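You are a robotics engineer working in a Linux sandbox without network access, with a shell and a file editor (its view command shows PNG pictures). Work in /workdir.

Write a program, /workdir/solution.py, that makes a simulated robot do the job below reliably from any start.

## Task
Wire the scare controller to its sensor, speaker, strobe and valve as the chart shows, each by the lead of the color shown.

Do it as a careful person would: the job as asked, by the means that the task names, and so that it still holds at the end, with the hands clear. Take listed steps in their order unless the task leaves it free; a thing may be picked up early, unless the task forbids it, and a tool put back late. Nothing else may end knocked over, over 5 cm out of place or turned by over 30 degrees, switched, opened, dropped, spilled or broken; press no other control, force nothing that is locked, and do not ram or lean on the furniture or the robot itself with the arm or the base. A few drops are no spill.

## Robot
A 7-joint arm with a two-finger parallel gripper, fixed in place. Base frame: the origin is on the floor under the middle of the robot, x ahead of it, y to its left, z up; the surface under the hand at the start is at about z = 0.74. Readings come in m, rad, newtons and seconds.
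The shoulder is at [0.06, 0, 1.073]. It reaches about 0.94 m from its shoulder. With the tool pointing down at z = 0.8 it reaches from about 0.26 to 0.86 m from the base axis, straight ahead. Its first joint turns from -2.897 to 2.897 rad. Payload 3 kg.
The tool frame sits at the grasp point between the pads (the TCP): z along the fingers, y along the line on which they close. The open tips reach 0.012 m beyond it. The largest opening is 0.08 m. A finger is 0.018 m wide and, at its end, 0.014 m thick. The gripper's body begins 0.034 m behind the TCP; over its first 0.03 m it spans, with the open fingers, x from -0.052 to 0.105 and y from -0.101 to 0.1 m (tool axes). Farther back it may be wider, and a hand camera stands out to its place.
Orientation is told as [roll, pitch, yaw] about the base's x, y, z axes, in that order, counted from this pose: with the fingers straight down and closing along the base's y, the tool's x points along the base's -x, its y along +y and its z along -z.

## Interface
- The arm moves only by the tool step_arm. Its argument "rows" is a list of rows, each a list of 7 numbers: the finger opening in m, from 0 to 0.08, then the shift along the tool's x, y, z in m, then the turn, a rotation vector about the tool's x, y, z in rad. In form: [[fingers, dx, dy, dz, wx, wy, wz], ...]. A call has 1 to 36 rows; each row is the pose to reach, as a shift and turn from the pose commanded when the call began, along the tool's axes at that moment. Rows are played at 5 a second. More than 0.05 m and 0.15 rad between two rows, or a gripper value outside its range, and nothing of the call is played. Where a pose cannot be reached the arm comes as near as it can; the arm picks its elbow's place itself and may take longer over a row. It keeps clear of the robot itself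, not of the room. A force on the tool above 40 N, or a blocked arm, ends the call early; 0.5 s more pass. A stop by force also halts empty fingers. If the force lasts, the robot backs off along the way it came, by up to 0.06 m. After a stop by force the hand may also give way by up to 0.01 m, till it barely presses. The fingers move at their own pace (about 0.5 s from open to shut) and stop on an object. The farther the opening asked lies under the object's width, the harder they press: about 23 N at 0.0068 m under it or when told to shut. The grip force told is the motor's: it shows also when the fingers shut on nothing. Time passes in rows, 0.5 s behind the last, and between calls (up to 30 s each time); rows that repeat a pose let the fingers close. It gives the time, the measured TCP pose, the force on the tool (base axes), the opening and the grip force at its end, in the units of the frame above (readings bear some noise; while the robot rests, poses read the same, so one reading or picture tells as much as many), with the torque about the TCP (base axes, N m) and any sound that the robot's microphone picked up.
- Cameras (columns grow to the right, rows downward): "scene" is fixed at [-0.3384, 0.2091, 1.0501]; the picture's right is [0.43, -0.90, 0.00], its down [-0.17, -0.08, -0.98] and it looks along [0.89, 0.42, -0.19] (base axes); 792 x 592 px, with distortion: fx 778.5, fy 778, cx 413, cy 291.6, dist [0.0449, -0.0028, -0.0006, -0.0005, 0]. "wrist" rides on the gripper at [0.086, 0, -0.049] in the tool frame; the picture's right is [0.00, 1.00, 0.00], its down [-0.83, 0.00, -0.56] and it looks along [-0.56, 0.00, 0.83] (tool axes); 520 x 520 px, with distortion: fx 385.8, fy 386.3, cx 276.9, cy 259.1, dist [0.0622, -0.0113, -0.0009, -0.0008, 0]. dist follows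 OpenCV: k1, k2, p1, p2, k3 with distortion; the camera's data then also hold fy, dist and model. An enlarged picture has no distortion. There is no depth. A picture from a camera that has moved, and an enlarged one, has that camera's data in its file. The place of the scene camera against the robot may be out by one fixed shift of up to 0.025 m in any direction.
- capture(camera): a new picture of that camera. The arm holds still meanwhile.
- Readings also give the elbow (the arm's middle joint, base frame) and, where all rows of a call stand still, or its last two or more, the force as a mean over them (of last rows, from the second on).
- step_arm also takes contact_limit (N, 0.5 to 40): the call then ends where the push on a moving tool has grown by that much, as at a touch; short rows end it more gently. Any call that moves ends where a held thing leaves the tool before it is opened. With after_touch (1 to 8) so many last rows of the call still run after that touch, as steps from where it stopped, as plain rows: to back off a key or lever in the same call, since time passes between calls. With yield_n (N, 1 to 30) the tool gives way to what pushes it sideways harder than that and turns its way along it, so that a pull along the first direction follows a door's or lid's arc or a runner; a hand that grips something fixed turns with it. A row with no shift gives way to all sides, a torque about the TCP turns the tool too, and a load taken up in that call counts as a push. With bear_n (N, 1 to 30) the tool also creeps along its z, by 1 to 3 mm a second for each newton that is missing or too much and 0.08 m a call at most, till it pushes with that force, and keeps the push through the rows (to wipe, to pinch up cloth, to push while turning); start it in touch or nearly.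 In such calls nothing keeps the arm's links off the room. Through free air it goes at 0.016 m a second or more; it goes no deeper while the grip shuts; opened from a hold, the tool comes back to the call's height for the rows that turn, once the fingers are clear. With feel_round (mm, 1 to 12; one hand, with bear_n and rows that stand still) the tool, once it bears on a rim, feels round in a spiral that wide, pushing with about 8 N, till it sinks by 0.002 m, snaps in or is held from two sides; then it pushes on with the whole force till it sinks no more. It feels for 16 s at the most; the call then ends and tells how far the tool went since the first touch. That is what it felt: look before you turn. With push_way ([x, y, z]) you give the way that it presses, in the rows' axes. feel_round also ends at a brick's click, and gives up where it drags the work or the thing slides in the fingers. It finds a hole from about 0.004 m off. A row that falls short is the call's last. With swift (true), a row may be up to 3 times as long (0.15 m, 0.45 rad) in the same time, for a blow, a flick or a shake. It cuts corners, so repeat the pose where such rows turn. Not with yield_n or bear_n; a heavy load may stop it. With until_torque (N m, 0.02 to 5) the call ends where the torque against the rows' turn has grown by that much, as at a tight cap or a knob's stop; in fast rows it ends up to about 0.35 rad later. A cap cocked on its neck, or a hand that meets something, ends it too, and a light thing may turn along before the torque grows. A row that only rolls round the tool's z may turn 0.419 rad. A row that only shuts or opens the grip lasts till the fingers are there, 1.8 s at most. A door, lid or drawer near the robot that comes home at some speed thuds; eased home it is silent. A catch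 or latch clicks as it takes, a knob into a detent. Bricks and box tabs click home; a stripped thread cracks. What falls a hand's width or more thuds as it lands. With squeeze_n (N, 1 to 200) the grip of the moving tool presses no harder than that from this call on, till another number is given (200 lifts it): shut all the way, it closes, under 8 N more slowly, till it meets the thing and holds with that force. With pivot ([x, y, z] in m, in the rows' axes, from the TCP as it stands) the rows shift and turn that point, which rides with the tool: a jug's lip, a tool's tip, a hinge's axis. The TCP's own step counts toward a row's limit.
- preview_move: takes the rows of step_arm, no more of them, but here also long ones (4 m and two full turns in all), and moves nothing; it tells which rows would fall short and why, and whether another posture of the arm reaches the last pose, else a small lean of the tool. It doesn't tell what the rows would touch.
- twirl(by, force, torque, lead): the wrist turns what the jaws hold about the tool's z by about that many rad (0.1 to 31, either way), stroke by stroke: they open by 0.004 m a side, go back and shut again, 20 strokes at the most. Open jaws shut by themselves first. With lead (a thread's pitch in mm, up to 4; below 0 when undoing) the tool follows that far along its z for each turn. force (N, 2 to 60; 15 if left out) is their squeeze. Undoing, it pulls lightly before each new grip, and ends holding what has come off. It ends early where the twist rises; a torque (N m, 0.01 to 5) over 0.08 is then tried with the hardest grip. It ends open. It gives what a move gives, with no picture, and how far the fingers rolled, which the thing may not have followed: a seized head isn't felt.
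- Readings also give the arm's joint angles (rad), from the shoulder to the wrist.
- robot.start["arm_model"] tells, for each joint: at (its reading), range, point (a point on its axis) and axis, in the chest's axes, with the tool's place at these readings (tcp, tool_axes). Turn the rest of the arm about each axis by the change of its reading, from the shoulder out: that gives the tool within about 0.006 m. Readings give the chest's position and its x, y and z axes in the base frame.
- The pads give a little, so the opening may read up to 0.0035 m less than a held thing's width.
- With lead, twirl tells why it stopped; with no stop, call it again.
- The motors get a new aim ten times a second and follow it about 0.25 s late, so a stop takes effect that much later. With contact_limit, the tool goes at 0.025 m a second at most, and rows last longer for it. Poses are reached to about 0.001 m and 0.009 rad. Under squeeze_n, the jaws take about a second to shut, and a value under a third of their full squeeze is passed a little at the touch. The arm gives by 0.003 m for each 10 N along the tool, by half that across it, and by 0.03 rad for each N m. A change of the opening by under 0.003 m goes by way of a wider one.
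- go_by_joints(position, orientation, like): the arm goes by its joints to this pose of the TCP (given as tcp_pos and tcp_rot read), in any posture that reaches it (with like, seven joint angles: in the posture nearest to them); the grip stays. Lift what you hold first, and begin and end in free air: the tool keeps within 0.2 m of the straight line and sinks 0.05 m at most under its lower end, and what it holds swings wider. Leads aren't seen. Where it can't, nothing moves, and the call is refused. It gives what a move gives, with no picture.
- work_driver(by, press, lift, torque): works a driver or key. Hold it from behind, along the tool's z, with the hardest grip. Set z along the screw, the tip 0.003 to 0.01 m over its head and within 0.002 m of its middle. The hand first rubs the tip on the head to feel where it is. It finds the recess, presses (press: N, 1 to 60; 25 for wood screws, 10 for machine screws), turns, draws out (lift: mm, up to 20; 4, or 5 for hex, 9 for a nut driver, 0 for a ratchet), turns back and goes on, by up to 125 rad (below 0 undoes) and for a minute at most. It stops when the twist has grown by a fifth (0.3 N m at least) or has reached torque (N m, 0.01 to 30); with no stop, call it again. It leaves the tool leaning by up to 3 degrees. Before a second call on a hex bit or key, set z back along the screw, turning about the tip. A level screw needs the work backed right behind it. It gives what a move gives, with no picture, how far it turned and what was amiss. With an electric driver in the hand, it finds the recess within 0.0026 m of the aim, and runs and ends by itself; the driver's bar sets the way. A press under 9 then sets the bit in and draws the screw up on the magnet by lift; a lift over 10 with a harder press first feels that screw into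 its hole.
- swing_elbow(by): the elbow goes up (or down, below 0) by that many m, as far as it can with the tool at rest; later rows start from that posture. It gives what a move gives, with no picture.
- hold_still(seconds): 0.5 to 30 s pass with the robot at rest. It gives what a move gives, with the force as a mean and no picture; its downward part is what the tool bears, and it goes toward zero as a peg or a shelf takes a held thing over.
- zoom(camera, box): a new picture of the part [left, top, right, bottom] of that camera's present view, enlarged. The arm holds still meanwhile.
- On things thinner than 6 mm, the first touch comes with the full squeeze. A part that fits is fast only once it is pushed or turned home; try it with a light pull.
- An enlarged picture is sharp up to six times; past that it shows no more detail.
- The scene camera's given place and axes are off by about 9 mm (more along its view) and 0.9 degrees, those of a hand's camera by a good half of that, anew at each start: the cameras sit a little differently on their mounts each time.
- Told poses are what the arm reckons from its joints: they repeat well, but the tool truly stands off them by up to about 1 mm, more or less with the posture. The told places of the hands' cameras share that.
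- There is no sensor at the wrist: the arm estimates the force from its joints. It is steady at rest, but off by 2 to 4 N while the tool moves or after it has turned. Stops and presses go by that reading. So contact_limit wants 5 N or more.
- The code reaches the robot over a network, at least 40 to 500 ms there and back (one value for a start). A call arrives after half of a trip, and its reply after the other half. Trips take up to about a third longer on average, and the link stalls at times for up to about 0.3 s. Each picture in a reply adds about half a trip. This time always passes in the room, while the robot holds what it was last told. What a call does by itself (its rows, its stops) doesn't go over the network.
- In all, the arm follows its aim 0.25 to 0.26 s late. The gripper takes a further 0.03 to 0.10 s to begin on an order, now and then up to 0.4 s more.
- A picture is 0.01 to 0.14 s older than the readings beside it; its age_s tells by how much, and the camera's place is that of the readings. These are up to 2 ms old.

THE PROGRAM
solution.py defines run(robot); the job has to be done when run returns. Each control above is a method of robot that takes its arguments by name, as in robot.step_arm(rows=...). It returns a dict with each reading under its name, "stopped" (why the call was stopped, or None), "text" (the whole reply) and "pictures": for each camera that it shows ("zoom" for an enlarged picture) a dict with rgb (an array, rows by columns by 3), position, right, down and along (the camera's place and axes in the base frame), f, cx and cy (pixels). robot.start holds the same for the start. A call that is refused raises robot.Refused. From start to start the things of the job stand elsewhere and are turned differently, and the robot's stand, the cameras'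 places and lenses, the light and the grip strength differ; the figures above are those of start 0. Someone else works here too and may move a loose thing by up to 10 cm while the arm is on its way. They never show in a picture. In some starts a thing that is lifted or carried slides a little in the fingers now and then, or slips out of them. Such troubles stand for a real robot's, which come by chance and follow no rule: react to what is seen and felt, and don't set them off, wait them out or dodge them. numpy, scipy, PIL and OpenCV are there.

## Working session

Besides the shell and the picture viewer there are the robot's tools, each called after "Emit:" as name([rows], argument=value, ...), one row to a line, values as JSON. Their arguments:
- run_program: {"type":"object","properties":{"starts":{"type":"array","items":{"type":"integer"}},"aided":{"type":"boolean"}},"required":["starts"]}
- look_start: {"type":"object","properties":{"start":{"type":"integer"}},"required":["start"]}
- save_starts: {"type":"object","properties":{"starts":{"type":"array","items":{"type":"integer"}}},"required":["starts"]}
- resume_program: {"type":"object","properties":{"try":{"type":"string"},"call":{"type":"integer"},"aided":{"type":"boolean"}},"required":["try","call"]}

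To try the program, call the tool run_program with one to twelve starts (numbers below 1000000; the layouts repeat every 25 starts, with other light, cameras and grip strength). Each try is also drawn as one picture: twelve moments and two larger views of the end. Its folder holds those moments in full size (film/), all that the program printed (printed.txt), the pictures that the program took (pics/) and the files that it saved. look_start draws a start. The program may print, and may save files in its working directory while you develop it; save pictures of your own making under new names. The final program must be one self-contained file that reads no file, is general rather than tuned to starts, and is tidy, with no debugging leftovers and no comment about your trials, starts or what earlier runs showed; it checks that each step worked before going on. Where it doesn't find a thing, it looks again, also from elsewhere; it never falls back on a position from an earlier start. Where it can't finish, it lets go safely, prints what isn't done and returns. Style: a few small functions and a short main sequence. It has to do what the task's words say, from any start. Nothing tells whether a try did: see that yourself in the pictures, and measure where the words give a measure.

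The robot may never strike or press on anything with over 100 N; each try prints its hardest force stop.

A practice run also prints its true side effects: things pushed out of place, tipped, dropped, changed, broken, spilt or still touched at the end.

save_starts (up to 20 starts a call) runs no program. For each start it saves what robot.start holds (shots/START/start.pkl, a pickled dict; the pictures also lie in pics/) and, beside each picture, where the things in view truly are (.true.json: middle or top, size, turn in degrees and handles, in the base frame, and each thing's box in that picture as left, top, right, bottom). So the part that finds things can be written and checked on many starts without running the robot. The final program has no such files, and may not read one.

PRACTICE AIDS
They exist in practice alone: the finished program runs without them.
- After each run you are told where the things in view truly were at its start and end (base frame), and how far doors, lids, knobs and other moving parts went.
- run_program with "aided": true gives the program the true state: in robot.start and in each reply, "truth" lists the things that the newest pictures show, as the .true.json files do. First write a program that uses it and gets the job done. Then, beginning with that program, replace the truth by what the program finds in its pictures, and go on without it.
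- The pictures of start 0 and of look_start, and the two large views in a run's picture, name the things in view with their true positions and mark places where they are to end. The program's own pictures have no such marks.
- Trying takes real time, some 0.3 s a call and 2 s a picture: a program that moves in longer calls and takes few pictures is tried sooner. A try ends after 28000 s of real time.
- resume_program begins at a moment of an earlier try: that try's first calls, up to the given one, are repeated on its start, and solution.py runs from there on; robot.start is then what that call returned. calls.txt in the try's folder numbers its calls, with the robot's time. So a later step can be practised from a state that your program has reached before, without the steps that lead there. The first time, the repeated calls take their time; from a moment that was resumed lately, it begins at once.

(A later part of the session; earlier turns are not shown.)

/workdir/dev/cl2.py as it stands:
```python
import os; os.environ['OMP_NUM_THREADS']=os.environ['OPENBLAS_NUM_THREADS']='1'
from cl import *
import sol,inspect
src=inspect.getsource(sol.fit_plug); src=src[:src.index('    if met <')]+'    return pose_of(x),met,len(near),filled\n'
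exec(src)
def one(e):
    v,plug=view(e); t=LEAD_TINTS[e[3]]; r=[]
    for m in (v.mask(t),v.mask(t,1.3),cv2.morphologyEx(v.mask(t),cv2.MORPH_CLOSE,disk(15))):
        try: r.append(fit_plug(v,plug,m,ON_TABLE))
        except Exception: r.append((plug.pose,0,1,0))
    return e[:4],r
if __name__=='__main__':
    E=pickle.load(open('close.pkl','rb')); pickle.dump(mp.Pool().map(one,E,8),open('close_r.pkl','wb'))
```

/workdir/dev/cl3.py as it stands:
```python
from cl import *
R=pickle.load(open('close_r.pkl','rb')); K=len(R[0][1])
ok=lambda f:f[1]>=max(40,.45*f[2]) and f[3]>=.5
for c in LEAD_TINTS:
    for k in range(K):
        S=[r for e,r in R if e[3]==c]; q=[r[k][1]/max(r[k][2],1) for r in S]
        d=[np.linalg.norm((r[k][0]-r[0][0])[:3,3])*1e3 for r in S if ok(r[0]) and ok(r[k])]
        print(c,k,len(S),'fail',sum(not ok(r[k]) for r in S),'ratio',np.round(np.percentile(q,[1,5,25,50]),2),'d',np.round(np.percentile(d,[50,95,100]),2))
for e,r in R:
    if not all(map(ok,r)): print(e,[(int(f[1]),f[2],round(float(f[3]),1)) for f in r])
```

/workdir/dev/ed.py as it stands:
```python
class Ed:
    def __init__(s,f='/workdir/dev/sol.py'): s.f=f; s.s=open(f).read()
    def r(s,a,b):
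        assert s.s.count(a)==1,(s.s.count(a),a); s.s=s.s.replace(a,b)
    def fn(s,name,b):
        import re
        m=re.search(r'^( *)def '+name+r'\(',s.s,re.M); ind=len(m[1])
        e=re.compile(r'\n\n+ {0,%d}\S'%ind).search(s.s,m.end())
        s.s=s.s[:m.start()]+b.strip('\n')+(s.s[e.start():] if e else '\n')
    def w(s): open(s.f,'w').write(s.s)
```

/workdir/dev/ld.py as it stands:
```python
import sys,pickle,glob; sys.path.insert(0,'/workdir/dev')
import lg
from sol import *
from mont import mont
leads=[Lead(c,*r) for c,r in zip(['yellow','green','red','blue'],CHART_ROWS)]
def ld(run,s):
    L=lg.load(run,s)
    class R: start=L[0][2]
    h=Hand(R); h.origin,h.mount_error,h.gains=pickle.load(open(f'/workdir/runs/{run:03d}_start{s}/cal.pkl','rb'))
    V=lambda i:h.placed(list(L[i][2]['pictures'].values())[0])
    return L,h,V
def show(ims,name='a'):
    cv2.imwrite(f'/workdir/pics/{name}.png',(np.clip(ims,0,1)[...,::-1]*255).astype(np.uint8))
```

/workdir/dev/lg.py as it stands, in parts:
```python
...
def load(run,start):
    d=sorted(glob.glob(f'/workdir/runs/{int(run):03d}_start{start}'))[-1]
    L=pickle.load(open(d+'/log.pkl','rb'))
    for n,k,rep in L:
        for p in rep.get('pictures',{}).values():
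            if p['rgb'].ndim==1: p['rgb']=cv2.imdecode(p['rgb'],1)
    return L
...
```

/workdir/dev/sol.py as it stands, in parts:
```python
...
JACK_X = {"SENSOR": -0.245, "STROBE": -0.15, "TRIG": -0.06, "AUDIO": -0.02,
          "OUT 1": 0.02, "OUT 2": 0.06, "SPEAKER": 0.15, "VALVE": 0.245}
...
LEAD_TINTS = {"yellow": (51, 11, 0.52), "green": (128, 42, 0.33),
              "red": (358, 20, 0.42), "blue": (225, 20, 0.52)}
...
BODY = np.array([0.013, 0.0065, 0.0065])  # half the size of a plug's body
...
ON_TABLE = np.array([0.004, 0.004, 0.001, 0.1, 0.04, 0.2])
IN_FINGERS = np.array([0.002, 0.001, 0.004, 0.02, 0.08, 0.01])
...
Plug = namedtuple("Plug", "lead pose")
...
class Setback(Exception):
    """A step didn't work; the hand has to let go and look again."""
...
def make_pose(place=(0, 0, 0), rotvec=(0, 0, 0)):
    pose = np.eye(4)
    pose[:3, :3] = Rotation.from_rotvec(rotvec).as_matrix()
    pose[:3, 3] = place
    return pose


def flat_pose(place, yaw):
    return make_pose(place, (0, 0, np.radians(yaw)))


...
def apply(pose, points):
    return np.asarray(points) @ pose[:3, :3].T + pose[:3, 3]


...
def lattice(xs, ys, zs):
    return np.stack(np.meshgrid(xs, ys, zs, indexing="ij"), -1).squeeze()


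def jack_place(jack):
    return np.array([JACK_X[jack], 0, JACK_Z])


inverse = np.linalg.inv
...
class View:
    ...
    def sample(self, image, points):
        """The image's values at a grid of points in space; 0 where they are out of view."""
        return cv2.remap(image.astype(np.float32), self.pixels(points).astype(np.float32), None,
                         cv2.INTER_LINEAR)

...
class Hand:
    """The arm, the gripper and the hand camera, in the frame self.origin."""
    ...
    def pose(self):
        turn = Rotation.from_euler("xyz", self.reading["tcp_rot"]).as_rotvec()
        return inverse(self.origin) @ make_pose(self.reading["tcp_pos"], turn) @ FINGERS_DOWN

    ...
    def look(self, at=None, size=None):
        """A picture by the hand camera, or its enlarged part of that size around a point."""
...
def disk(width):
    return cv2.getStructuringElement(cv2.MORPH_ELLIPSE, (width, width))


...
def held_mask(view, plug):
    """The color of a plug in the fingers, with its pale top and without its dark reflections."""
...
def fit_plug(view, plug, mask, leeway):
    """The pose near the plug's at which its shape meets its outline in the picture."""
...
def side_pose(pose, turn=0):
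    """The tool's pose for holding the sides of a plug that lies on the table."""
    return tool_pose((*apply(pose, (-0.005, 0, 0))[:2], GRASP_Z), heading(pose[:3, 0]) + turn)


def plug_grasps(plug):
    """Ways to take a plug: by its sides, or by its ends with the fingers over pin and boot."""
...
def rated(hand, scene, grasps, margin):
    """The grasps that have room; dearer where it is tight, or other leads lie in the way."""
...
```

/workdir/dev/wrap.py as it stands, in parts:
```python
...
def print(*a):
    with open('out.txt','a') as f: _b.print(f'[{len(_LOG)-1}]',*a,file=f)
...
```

```bash
cd /workdir/dev; python3 - <<'E'
from ed import *
e=Ed()
e.fn('corrected','''
def measure_lying(hand, plug):
    """See how the plug lies, bridging glints; in a glare, a paler color has to do."""
    view = hand.look(plug.pose[:3, 3], 0.07)
    for paleness in (1, 1.3, 1.8):
        mask = view.mask(LEAD_TINTS[plug.lead.color], paleness)
        with suppress(Setback):
            return fit_plug(view, plug, cv2.morphologyEx(mask, cv2.MORPH_CLOSE, disk(15)), ON_TABLE)
    raise Setback(f"the {plug.lead.color} plug doesn't lie where it was seen")


def corrected(hand, scene, grasp):
    """The best grasp of the same kind, after a close look at the plug."""
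    plug = measure_lying(hand, grasp.plug)
    alike = [other for other in plug_grasps(plug)
             if other.hold == grasp.hold and other.pose[:3, 1] @ grasp.pose[:3, 1] > 0]
    grasp = min(rated(hand, scene, alike, 0), key=lambda other: other.cost, default=None)
    if grasp is None:
        raise Setback(f"the hand has no room at the {plug.lead.color} plug")
    return grasp
''')
e.w()
E
cat > mg.py <<'E'
import os; os.environ['OMP_NUM_THREADS']=os.environ['OPENBLAS_NUM_THREADS']='1'
from cl2 import *
def one(d):
    run,s=map(int,re.findall(r'(\d+)_start(\d+)',d)[0]); out=[]
    L=pickle.load(open(d+'/log.pkl','rb')); cal=pickle.load(open(d+'/cal.pkl','rb'))
    V=lambda i:view((0,0,0,'blue',None,L[i][2]['pictures']['zoom'],cal))[0]
    col={c[0]:c for c in LEAD_TINTS}
    for l in open(d+'/out.txt'):
        m=re.match(r'\[(\d+)\] +(SCENE|GAPS|fit) (\S+)',l)
        if not m: continue
        i=int(m[1])
        if m[2]=='SCENE':
            vs=V(i-1),V(i)
            for c,x,y,h in re.findall(r'(\w)\((-?\d+),(-?\d+),(-?\d+)\)',l):
                v=vs[int(x)>0]; P=apply(flat_pose((int(x)/1e3,int(y)/1e3,.011),int(h)),lattice(np.linspace(-.008,.008,7),(-.002,0,.002),0))
                rgb=np.median(v.sample(v.rgb,P).reshape(-1,3),0)
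                out.append(('survey',col[c],run,s,i,cv2.cvtColor(rgb[None,None],cv2.COLOR_RGB2HSV)[0,0]))
        elif m[2]=='GAPS':
            for k,j in enumerate(JACK_X):
                ii=[n for n in range(i+1) if L[n][0]=='zoom'][-8+k]; v=V(ii)
                rgb=np.median(v.sample(v.rgb,jack_place(j)+lattice((-.002,0,.002),np.linspace(-.018,-.004,5),.0048)).reshape(-1,3),0)
                out.append(('gap',[l.color for l in leads if j in l.jacks][0],run,s,ii,cv2.cvtColor(rgb[None,None],cv2.COLOR_RGB2HSV)[0,0]))
        else:
            p=np.array(re.search(r'\[([^\]]*)\] hd',l)[1].split(),float)/1e3
            if p[2]<.025: continue
            v=V(i); h=Hand.__new__(Hand); h.origin=cal[0]; h.reading=[r for n,k,r in L[:i] if 'tcp_pos' in r][-1]
            P=h.pose@inverse(side_pose(np.eye(4)))@make_pose((0,0,BODY[2])); P[:3,3]=p
            plug=Plug([l for l in leads if l.color==m[3]][0],P)
            try: f=fit_plug(v,plug,held_mask(v,plug),IN_FINGERS)
            except Setback: f=(0,0,1,0)
            out.append(('held',m[3],run,s,i,np.array([f[1],f[1]/f[2],f[3]])))
    return out
if __name__=='__main__':
    ds=[d for r in (18,19,20,21,22,38) for d in sorted(glob.glob(f'../runs/{r:03d}_*'))]
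    E=sum(mp.Pool(2).map(one,ds,1),[]); pickle.dump(E,open('mg.pkl','wb'))
E
time python3 mg.py; cat > mg2.py <<'E'
from cl import *
E=pickle.load(open('mg.pkl','rb'))
for k in ('survey','gap','held'):
    for c,t in LEAD_TINTS.items():
        S=[e for e in E if e[:2]==(k,c)]; A=np.array([e[5] for e in S])
        if k!='held': A[:,0]=(A[:,0]-t[0]+180)%360-180
        print(k,c,len(S),t[1:],'|',np.round(np.percentile(A[:,0],[0,1,50,99,100])),np.round(np.percentile(A[:,1],[0,.3,1,5,50]),2),np.round(np.percentile(A[:,2],[0,1,99]),2),[e[2:5] for e in sorted(S,key=lambda e:e[5][1])[:3]])
E
python3 mg2.py
```

```text
survey yellow 1568 (11, 0.52) | [-7. -3. -2. -0. -0.] [0.71 0.72 0.73 0.74 0.78] [0.41 0.46 0.83] [(38, 1091, 137), (38, 1091, 212), (38, 1091, 180)]
survey green 1436 (42, 0.33) | [-2. -1.  2.  5. 71.] [0.43 0.45 0.48 0.5  0.54] [0.19 0.26 0.53] [(21, 98, 120), (19, 56, 23), (22, 106, 24)]
survey red 1902 (20, 0.42) | [ 1.  2.  3.  5. 11.] [0.61 0.62 0.62 0.64 0.68] [0.32 0.37 0.67] [(19, 64, 142), (19, 64, 122), (38, 1009, 204)]
survey blue 1470 (20, 0.52) | [-5. -4. -3. -1. 39.] [0.46 0.52 0.64 0.67 0.71] [0.32 0.36 0.7 ] [(18, 46, 98), (22, 121, 108), (21, 96, 109)]
gap yellow 156 (11, 0.52) | [-3. -2. -1. -0.  0.] [0.77 0.77 0.78 0.78 0.81] [0.43 0.47 0.82] [(19, 55, 331), (21, 74, 332), (21, 84, 319)]
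gap green 156 (42, 0.33) | [-1. -1.  2.  4.  5.] [0.51 0.52 0.53 0.53 0.55] [0.3  0.34 0.58] [(18, 46, 372), (19, 55, 343), (21, 96, 389)]
gap red 156 (20, 0.42) | [3. 3. 4. 5. 5.] [0.67 0.67 0.67 0.68 0.71] [0.39 0.4  0.81] [(38, 1062, 325), (19, 55, 339), (38, 1091, 344)]
gap blue 156 (20, 0.52) | [-5. -5. -3. -2. -2.] [0.69 0.69 0.69 0.7  0.72] [0.29 0.33 0.79] [(18, 38, 290), (21, 78, 371), (18, 46, 370)]
held yellow 152 (11, 0.52) | [135. 154. 170. 192. 213.] [0.49 0.57 0.67 0.79 0.9 ] [1. 1. 1.] [(22, 102, 268), (20, 53, 483), (18, 35, 201)]
held green 169 (42, 0.33) | [138. 147. 177. 199. 208.] [0.58 0.6  0.62 0.65 0.84] [1. 1. 1.] [(20, 53, 354), (19, 68, 89), (18, 28, 180)]
held red 149 (20, 0.42) | [146. 149. 170. 193. 194.] [0.62 0.63 0.66 0.7  0.89] [1. 1. 1.] [(18, 28, 356), (18, 28, 375), (19, 64, 235)]
held blue 145 (20, 0.52) | [151. 154. 177. 203. 216.] [0.72 0.73 0.73 0.75 0.91] [1. 1. 1.] [(22, 117, 274), (18, 28, 272), (38, 1125, 246)]
real	1m55.143s
user	3m42.573s
sys	0m1.281s
```

```bash
cd /workdir && cp dev/sol.py dev/sol_v10.py && cp dev/sol.py solution.py && python3 -m py_compile solution.py && awk 'length>100' solution.py | wc -l && wc -l solution.py && cat solution.py | sed -n 1,420p
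```

```text
0
996 solution.py
"""Wire the scare controller to its four devices as the chart shows.

The hand camera finds the row of boxes, is calibrated on their jacks and on the finger pads, and
reads the chart's colors. Then the robot looks over the table before every step: it lays leads out
of each other's way, pushes each plug in till it snaps, and at last checks that all are home.

Places are in the row's frame: x along the boxes, y into them from their front faces, z up from
the table. Poses are 4 x 4 matrices; a plug's x axis points along its pin.
"""
from collections import Counter, namedtuple
from contextlib import suppress
from itertools import product

import cv2
import numpy as np
from scipy.optimize import least_squares
from scipy.spatial.transform import Rotation

TABLE_Z = 0.74
JACK_X = {"SENSOR": -0.245, "STROBE": -0.15, "TRIG": -0.06, "AUDIO": -0.02,
          "OUT 1": 0.02, "OUT 2": 0.06, "SPEAKER": 0.15, "VALVE": 0.245}
JACK_Z = 0.036
RINGED_JACKS = ("STROBE", "TRIG", "AUDIO", "OUT 1", "OUT 2", "SPEAKER")
# The chart's rows from the top: the two jacks, and the length of the pin that they take.
CHART_ROWS = ((("TRIG", "SENSOR"), 0.014), (("AUDIO", "SPEAKER"), 0.014),
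              (("OUT 1", "STROBE"), 0.010), (("OUT 2", "VALVE"), 0.010))
# Hue and its tolerance in degrees, and the least saturation.
LEAD_TINTS = {"yellow": (51, 11, 0.52), "green": (128, 42, 0.33),
              "red": (358, 20, 0.42), "blue": (225, 20, 0.52)}
# How much paler a held plug's back and its top may look; the top mirrors what is behind it.
SHEENS = {"yellow": (1, 1.8), "green": (1.3, 3.3), "red": (1, 2.2), "blue": (1.5, 2.6)}
SPEAKER_TINT, DOME_TINT = (285, 35, 0.25), (27, 10, 0.7)

BODY = np.array([0.013, 0.0065, 0.0065])  # half the size of a plug's body
BOOT_END = -0.023
HOME_GAP = 0.00105  # the most that shows between a seated plug and its box
LEAN = 18  # degrees that the hand leans back to stay clear of the boxes
MAST_BEARING = 145  # degrees from straight ahead at which the robot's mast stands by the shoulder
GENTLE, FIRM = 5, 200  # limits of the squeeze, in newtons
CORD_Z, GRASP_Z, OVER_PIN_Z, DRAG_Z, CARRY_Z, HOVER_Z = 0.0135, 0.0158, 0.0225, 0.06, 0.08, 0.11
LOOP_Y = -0.155  # a lead that is plugged in hangs out nearly so far
BRINK_Y, HANGING_Y = -0.235, -0.27  # plugs seen beyond these are at the table's edge, or over it
MAP_X, MAP_Y = np.arange(-0.42, 0.40, 0.001), np.arange(-0.30, 0.04, 0.001)
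# What the hand keeps clear of, as blocks on the table: least x and y, greatest x, y and z.
TRAY, WALL = (-0.44, -0.135, -0.32, -0.005, 0.024), (0.38, -1, 1, 1, 1)
SOLIDS = (TRAY, WALL, (-0.285, -0.002, 0.285, 0.1, 0.012),  # plank
          (-0.276, 0, 0.276, 0.1, 0.065),  # boxes
          (-0.264, 0.011, -0.226, 0.1, 0.082),  # the sensor's dome
          (-0.168, 0.011, -0.132, 0.1, 0.095),  # the strobe's dome
          (0.228, 0.011, 0.262, 0.1, 0.09))  # the valve's coil
# How far a plug may be from where it is expected: three shifts and three turns, in its own axes.
ON_TABLE = np.array([0.004, 0.004, 0.001, 0.1, 0.04, 0.2])
IN_FINGERS = np.array([0.002, 0.001, 0.004, 0.02, 0.08, 0.01])
# How much worse a pinch on a plug's ends is when the fingers are askew by so many degrees.
ASKEW_COSTS = {0: 0, 8: 0.13, 16: 0.4, 28: 1.0, 48: 0.8}

Lead = namedtuple("Lead", "color jacks pin")
Plug = namedtuple("Plug", "lead pose")
Scene = namedtuple("Scene", "loose plugged masks clutter")
Step = namedtuple("Step", "aim grasp")
Grasp = namedtuple("Grasp", "cost hold pose plug")
# The ways to hold a lead: the opening, and the least and greatest width that the fingers then read.
Hold = namedtuple("Hold", "name opening least most")
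HOLDS = SIDES, REVERSED, ENDS, CORD = (
    Hold("sides", 0.024, 0.011, 0.0137), Hold("sides, reversed", 0.024, 0.011, 0.0137),
    Hold("ends", 0.04, 0.011, 0.03), Hold("cord", 0.014, 0.0008, 0.005))


class Setback(Exception):
    """A step didn't work; the hand has to let go and look again."""


# ---------------------------------------------------------------- geometry

def make_pose(place=(0, 0, 0), rotvec=(0, 0, 0)):
    pose = np.eye(4)
    pose[:3, :3] = Rotation.from_rotvec(rotvec).as_matrix()
    pose[:3, 3] = place
    return pose


def flat_pose(place, yaw):
    return make_pose(place, (0, 0, np.radians(yaw)))


def tool_pose(place, yaw, lean=LEAN):
    """Fingers down and camera facing along yaw, leaning back."""
    return flat_pose(place, yaw) @ make_pose(rotvec=(0, np.radians(180 - lean), 0))


def moved(pose, by):
    return make_pose(by) @ pose


def at_height(pose, z):
    return moved(pose, (0, 0, z - pose[2, 3]))


def apply(pose, points):
    return np.asarray(points) @ pose[:3, :3].T + pose[:3, 3]


def heading(vector):
    return np.degrees(np.arctan2(vector[1], vector[0]))


def rotvec_of(pose):
    return Rotation.from_matrix(pose[:3, :3]).as_rotvec()


def lattice(xs, ys, zs):
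    return np.stack(np.meshgrid(xs, ys, zs, indexing="ij"), -1).squeeze()


def jack_place(jack):
    return np.array([JACK_X[jack], 0, JACK_Z])


inverse = np.linalg.inv
PLUG_CORE = lattice(np.linspace(-0.02, 0.01, 9), (-0.002, 0.002), 0)
UNIT_SQUARE = lattice(np.linspace(-0.5, 0.5, 31), np.linspace(-0.5, 0.5, 21), 0)
FINGERS_DOWN = tool_pose((0, 0, 0), 0, lean=0)
CAMERA = make_pose((0.0858, 0, -0.0488), (0, -0.5972, 0)) @ flat_pose((0, 0, 0), 90)


# ---------------------------------------------------------------- camera and arm

class View:
    """A picture with its camera's pose."""

    def __init__(self, picture, gains=1.0):
        self.rgb = (picture["rgb"] * gains / 255).astype(np.float32)
        self.lens = np.array([[picture["f"], 0, picture["cx"]],
                              [0, picture.get("fy", picture["f"]), picture["cy"]], [0, 0, 1]])
        self.dist = np.array(picture.get("dist", np.zeros(5)), float)
        self.told = np.eye(4)
        self.told[:3] = np.transpose([picture[k] for k in ("right", "down", "along", "position")])
        self.pose = self.told
        self.hsv = cv2.cvtColor(cv2.GaussianBlur(self.rgb, (0, 0), 0.8), cv2.COLOR_RGB2HSV)

    def pixels(self, points):
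        local = apply(inverse(self.pose), points)
        x, y = (local[..., i] / np.maximum(local[..., 2], 1e-4) for i in (0, 1))
        k1, k2, p1, p2, k3 = self.dist
        r = np.minimum(x * x + y * y, 2)
        swell = 1 + r * (k1 + r * (k2 + r * k3))
        bent = np.stack([x * swell + 2 * p1 * x * y + p2 * (r + 2 * x * x),
                         y * swell + 2 * p2 * x * y + p1 * (r + 2 * y * y)], -1)
        return bent * self.lens.diagonal()[:2] + self.lens[:2, 2]

    def rays(self, pixels):
        flat = cv2.undistortPoints(np.array(pixels, float).reshape(-1, 1, 2), self.lens, self.dist)
        rays = np.c_[flat[:, 0], np.ones(len(flat))] @ self.pose[:3, :3].T
        return rays / np.linalg.norm(rays, axis=1, keepdims=True)

    def on_plane(self, pixels, axis, value):
        rays = self.rays(pixels)
        return self.pose[:3, 3] + rays * ((value - self.pose[axis, 3]) / rays[:, [axis]])

    def sample(self, image, points):
        """The image's values at a grid of points in space; 0 where they are out of view."""
        return cv2.remap(image.astype(np.float32), self.pixels(points).astype(np.float32), None,
                         cv2.INTER_LINEAR)

    def mask(self, tint, paleness=1):
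        hue, saturation, value = cv2.split(self.hsv)
        near = abs((hue - tint[0] + 180) % 360 - 180) < tint[1]
        vivid = (saturation * paleness > tint[2]) & (value * saturation * paleness > 0.04)
        return (near & vivid).astype(np.uint8)


class Hand:
    """The arm, the gripper and the hand camera, in the frame self.origin."""

    def __init__(self, robot):
        self.robot, self.reading = robot, robot.start
        self.origin, self.mount_error, self.gains = np.eye(4), np.eye(4), np.ones(3)
        self.opening = 0.08

    @property
    def pose(self):
        turn = Rotation.from_euler("xyz", self.reading["tcp_rot"]).as_rotvec()
        return inverse(self.origin) @ make_pose(self.reading["tcp_pos"], turn) @ FINGERS_DOWN

    @property
    def shoulder(self):
        start = self.robot.start
        return apply(inverse(self.origin),
                     np.add(start["chest position"], start["arm_model"]["point"][0]))

    def wrist_turn(self, pose):
        """The tool's yaw, counted from the middle of the last joint's range."""
        return (heading(-pose[:3, 0]) - heading(pose[:3, 3] - self.shoulder) + 135) % 360 - 180

    def stretch(self, pose):
        """The share of the arm's length that the pose needs."""
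        x, y, z = apply(inverse(pose), self.shoulder)
        return np.hypot(np.hypot(x, y) - 0.088, z + 0.207) / 0.719

    def reaches(self, pose):
        return self.stretch(pose) < 0.992 and abs(self.wrist_turn(pose)) < 145

    def play(self, steps, **options):
        """Run poses given from the commanded one; tell whether they ran to their end."""
        rows = [[self.opening, *step[:3, 3].tolist(), *rotvec_of(step).tolist()] for step in steps]
        self.reading = self.robot.step_arm(rows=rows, **options)
        return not self.reading["stopped"]

    def path(self, goal, stride):
        """Steps along a straight line, turning the way round that the wrist allows."""
        start = self.pose
        way = goal[:3, 3] - start[:3, 3]
        yaw = heading(goal[:3, 0]) - heading(start[:3, 0])
        yaw += 360 * round((self.wrist_turn(goal) - self.wrist_turn(start) - yaw) / 360)
        tilt = rotvec_of(inverse(flat_pose((0, 0, 0), yaw) @ start) @ goal)
        angle = np.radians(abs(yaw)) + np.linalg.norm(tilt)
        count = int(max(np.linalg.norm(way) / stride, angle / 0.14)) + 1
        level = moved(start, -start[:3, 3])
        return [inverse(level) @ flat_pose(way * t, yaw * t) @ level @ make_pose(rotvec=tilt * t)
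                for t in np.linspace(0, 1, count + 1)[1:]]

    def travel(self, goal, stride=0.04, **options):
        """Go as near to the pose as the arm can; give the distance that is left."""
        steps = self.path(goal, stride)
        if not self.play((steps + steps[-1:])[:36], **options):
            raise Setback(self.reading["stopped"])
        if len(steps) > 36:
            self.play(self.path(goal, stride)[:36], **options)
        return np.linalg.norm((self.pose - goal)[:3, 3])

    def go(self, goal, stride=0.04):
        if self.travel(goal, stride) > 0.008:
            raise Setback("the arm doesn't reach there")

    def settle(self, goal, within):
        """Go gently and correct what is left."""
        for _ in range(3):
            if self.travel(goal, 0.015, contact_limit=12) < within:
                return

    def unwind(self, goal):
        """Go to a pose in free air by the joints, setting the elbow upright."""
        pose = self.origin @ goal @ inverse(FINGERS_DOWN)
        turn = Rotation.from_matrix(pose[:3, :3]).as_euler("xyz")
        bearing = np.radians(heading(pose[:3, 3] - apply(self.origin, self.shoulder)))
        like = np.array([bearing, -0.3, 0, 2.35, 0, 1.05, bearing - turn[2]])
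        with suppress(self.robot.Refused):
            self.reading = self.robot.go_by_joints(
                position=pose[:3, 3].tolist(), orientation=turn.tolist(), like=like.tolist())

    def shift(self, by, **options):
        """Move slowly from the commanded pose, also while in touch."""
        way = self.pose[:3, :3].T @ by
        count = min(int(np.linalg.norm(way) / 0.0015) + 1, 34)
        steps = [make_pose(way * min(i / count, 1)) for i in range(1, count + 2)]
        return self.play(steps, **options)

    def grip(self, opening, force=FIRM):
        self.opening = opening
        self.play([np.eye(4)] * 3, squeeze_n=force)
        return self.reading["grip_width"]

    def aim(self, target, distance, yaw=90, lean=0):
        """Go to where the camera looks at the target from that distance."""
        pose = tool_pose((0, 0, 0), yaw, lean)
        pose = moved(pose, target - apply(pose @ CAMERA, (0, 0, distance)))
        short = self.travel(pose) > 0.01
        if pose[2, 3] > 0.4 and (short or abs(self.reading["joint angles"][2]) > 0.25):
            self.unwind(pose)

    def look(self, at=None, size=None):
        """A picture by the hand camera, or its enlarged part of that size around a point."""
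        if at is None:
            return self.placed(self.robot.capture(camera="wrist")["pictures"]["wrist"])
        whole = View(self.robot.start["pictures"]["wrist"])
        whole.pose = self.pose @ CAMERA @ self.mount_error
        side = min(whole.rgb.shape[:2])
        half = int(min(whole.lens[0, 0] * size / apply(inverse(whole.pose), at)[2], side) / 2)
        u, v = np.clip(whole.pixels(at), half, side - half).astype(int).tolist()
        reply = self.robot.zoom(camera="wrist", box=[u - half, v - half, u + half, v + half])
        return self.placed(reply["pictures"]["zoom"])

    def placed(self, picture):
        view = View(picture, self.gains)
        view.pose = inverse(self.origin) @ view.told @ self.mount_error
        return view


def free_arm(hand):
    """Bring the arm before the robot's mast; if it is hooked behind it, back out and go over it."""
    def around(bearing, radius=0.53, height=0.08, lean=0):
        place = apply(flat_pose(hand.shoulder, bearing), (radius, 0, height))
        return tool_pose(place, bearing, lean)

    front, back = MAST_BEARING - 65, MAST_BEARING + 45
    if heading(hand.pose[:3, 3] - hand.shoulder) < front or hand.travel(around(front)) < 0.01:
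        return
    for bearing in (back - 60, back - 30, back):
        hand.travel(around(bearing))
    for bearing in (back, front):
        hand.unwind(around(bearing, radius=0.16, height=0.83, lean=135))
    hand.unwind(around(front))
    hand.go(around(front))


# ---------------------------------------------------------------- the boxes and the chart

def disk(width):
    return cv2.getStructuringElement(cv2.MORPH_ELLIPSE, (width, width))


def patches(view, tint, height):
    """The places of the larger patches of a tint, taken to be at that height."""
    mask = cv2.morphologyEx(view.mask(tint), cv2.MORPH_OPEN, disk(3))
    _, _, stats, middles = cv2.connectedComponentsWithStats(
        cv2.morphologyEx(mask, cv2.MORPH_CLOSE, disk(25)))
    for area, middle in zip(stats[1:, cv2.CC_STAT_AREA], middles[1:]):
        place = view.on_plane(middle, 2, height)[0]
        if np.sqrt(area) * apply(inverse(view.pose), place)[2] / view.lens[0, 0] > 0.022:
            yield place


def spot_row(view):
    """The row's rough pose from the purple speaker and the strobe's orange dome, or None."""
    for speaker, dome in product(patches(view, SPEAKER_TINT, TABLE_Z + 0.04),
                                 patches(view, DOME_TINT, TABLE_Z + 0.08)):
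        if abs(np.linalg.norm((speaker - dome)[:2]) - JACK_X["SPEAKER"] + JACK_X["STROBE"]) < 0.045:
            middle = flat_pose((*(speaker + dome)[:2] / 2, TABLE_Z), heading(speaker - dome))
            return middle @ make_pose((0, -0.022, 0))
    return None


def find_row(hand):
    """Look for the row where the scene camera shows it, else all around the hand's start."""
    seen = spot_row(View(hand.robot.start["pictures"]["scene"]))
    bearing = heading(hand.pose[:3, 3])
    guesses = [flat_pose((0, 0, TABLE_Z), bearing + turn - 90) @ make_pose((0, 0.7, 0))
               for turn in (0, 25, 50, -25, -50)]
    for row in guesses if seen is None else [seen] + guesses:
        for _ in range(2):
            hand.aim(apply(row, (0, -0.03, JACK_Z)), 0.48, heading(row[:3, 1]))
            row = spot_row(hand.look())
            if row is None:
                break
        else:
            return row
    raise Setback("the row of boxes isn't in sight")


def best_match(patch, template):
    """The score of the template's best place, and that place in cells from the patch's middle."""
    scores = cv2.matchTemplate(patch, cv2.GaussianBlur(template.astype(np.float32), (0, 0), 1),
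                               cv2.TM_CCOEFF_NORMED)
    cell = np.unravel_index(scores.argmax(), scores.shape)
    return scores.max(), cell - (np.array(scores.shape) - 1) / 2


def find_rings(view, within):
    """Pairs of a jack's place and the pixel at which its light ring shows."""
    cell = 0.0002
    radius = np.hypot(*np.mgrid[-47:48, -47:48]) * cell
    span = np.arange(-47 - round(within / cell), 48 + round(within / cell)) * cell
    for place in map(jack_place, RINGED_JACKS):
        patch = view.sample(view.rgb.mean(2), place + lattice(span, 0, span))
        score, (x, z) = best_match(patch, (radius > 0.003) & (radius < 0.0075))
        if score > 0.72 and patch.all():
            yield place, view.pixels(place + (x * cell, 0, z * cell))


def find_pads(hand, view):
    """Pairs of a dark finger pad's outer corner, in the tool's frame, and its pixel."""
    cell = 0.0001
    span = np.arange(-80, 81) * cell
    view.pose = CAMERA @ hand.mount_error
    for side in (-1, 1):
        corner = np.array([0.009, side * (hand.reading["grip_width"] / 2 + 0.009), 0.0095])
        patch = view.sample(view.rgb.max(2), corner + lattice(0, side * span, span))
        score, (y, z) = best_match(np.log(patch + 0.04), np.mgrid[-30:31, -30:31].max(0) > 0)
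        if score > 0.85:
            yield corner, view.pixels(corner + (0, side * y * cell, z * cell))


def adjust(hand, rings, pads=()):
    """Fit the row's pose and the camera's mounting error to the marks seen so far."""
    rough = hand.origin

    def misses(x):
        hand.origin = rough @ make_pose(x[:3], (0, 0, x[3]))
        hand.mount_error = make_pose(x[4:7], x[7:])
        parts = [x[4:7] * 60, x[7:] * 30, [(hand.origin[2, 3] - TABLE_Z) * 60]]
        for view, place, pixel in rings:
            view.pose = inverse(hand.origin) @ view.told @ hand.mount_error
            parts.append(view.pixels(place) - pixel)
        for view, place, pixel in pads:
            view.pose = CAMERA @ hand.mount_error
            parts.append((view.pixels(place) - pixel) * 2)
        return np.concatenate(parts)

    return misses(least_squares(misses, np.zeros(10), loss="soft_l1", x_scale=0.01).x)


def calibrate(hand):
    """Find the row exactly, with the camera's mounting error and its white balance."""
    rings = []
    for x, distance, yaw, lean in ((0, 0.42, 90, LEAN), (0, 0.3, 90, -5), (0.1, 0.26, 120, 5),
                                   (0.09, 0.17, 90, LEAN), (-0.1, 0.26, 60, 5),
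                                   (-0.13, 0.2, 90, LEAN)):
        hand.aim((x, 0, JACK_Z), distance, yaw, lean)
        view = hand.look()
        rings += [(view, *mark) for mark in find_rings(view, 0.01 if rings else 0.019)]
        adjust(hand, rings)
    white = view.sample(view.rgb, jack_place("SENSOR") + lattice(
        np.linspace(0.011, 0.02, 10), 0, np.linspace(-0.012, 0, 10))).mean((0, 1))
    if len(rings) < 12 or not white.all():
        raise Setback("the jacks aren't in sight")
    hand.gains = white.mean() / white
    hand.opening = 0.05
    for x in (0, 0.1, -0.1, 0.2):
        hand.go(tool_pose((x, -0.22, 0.12), 90, -15))
        view = hand.look()
```

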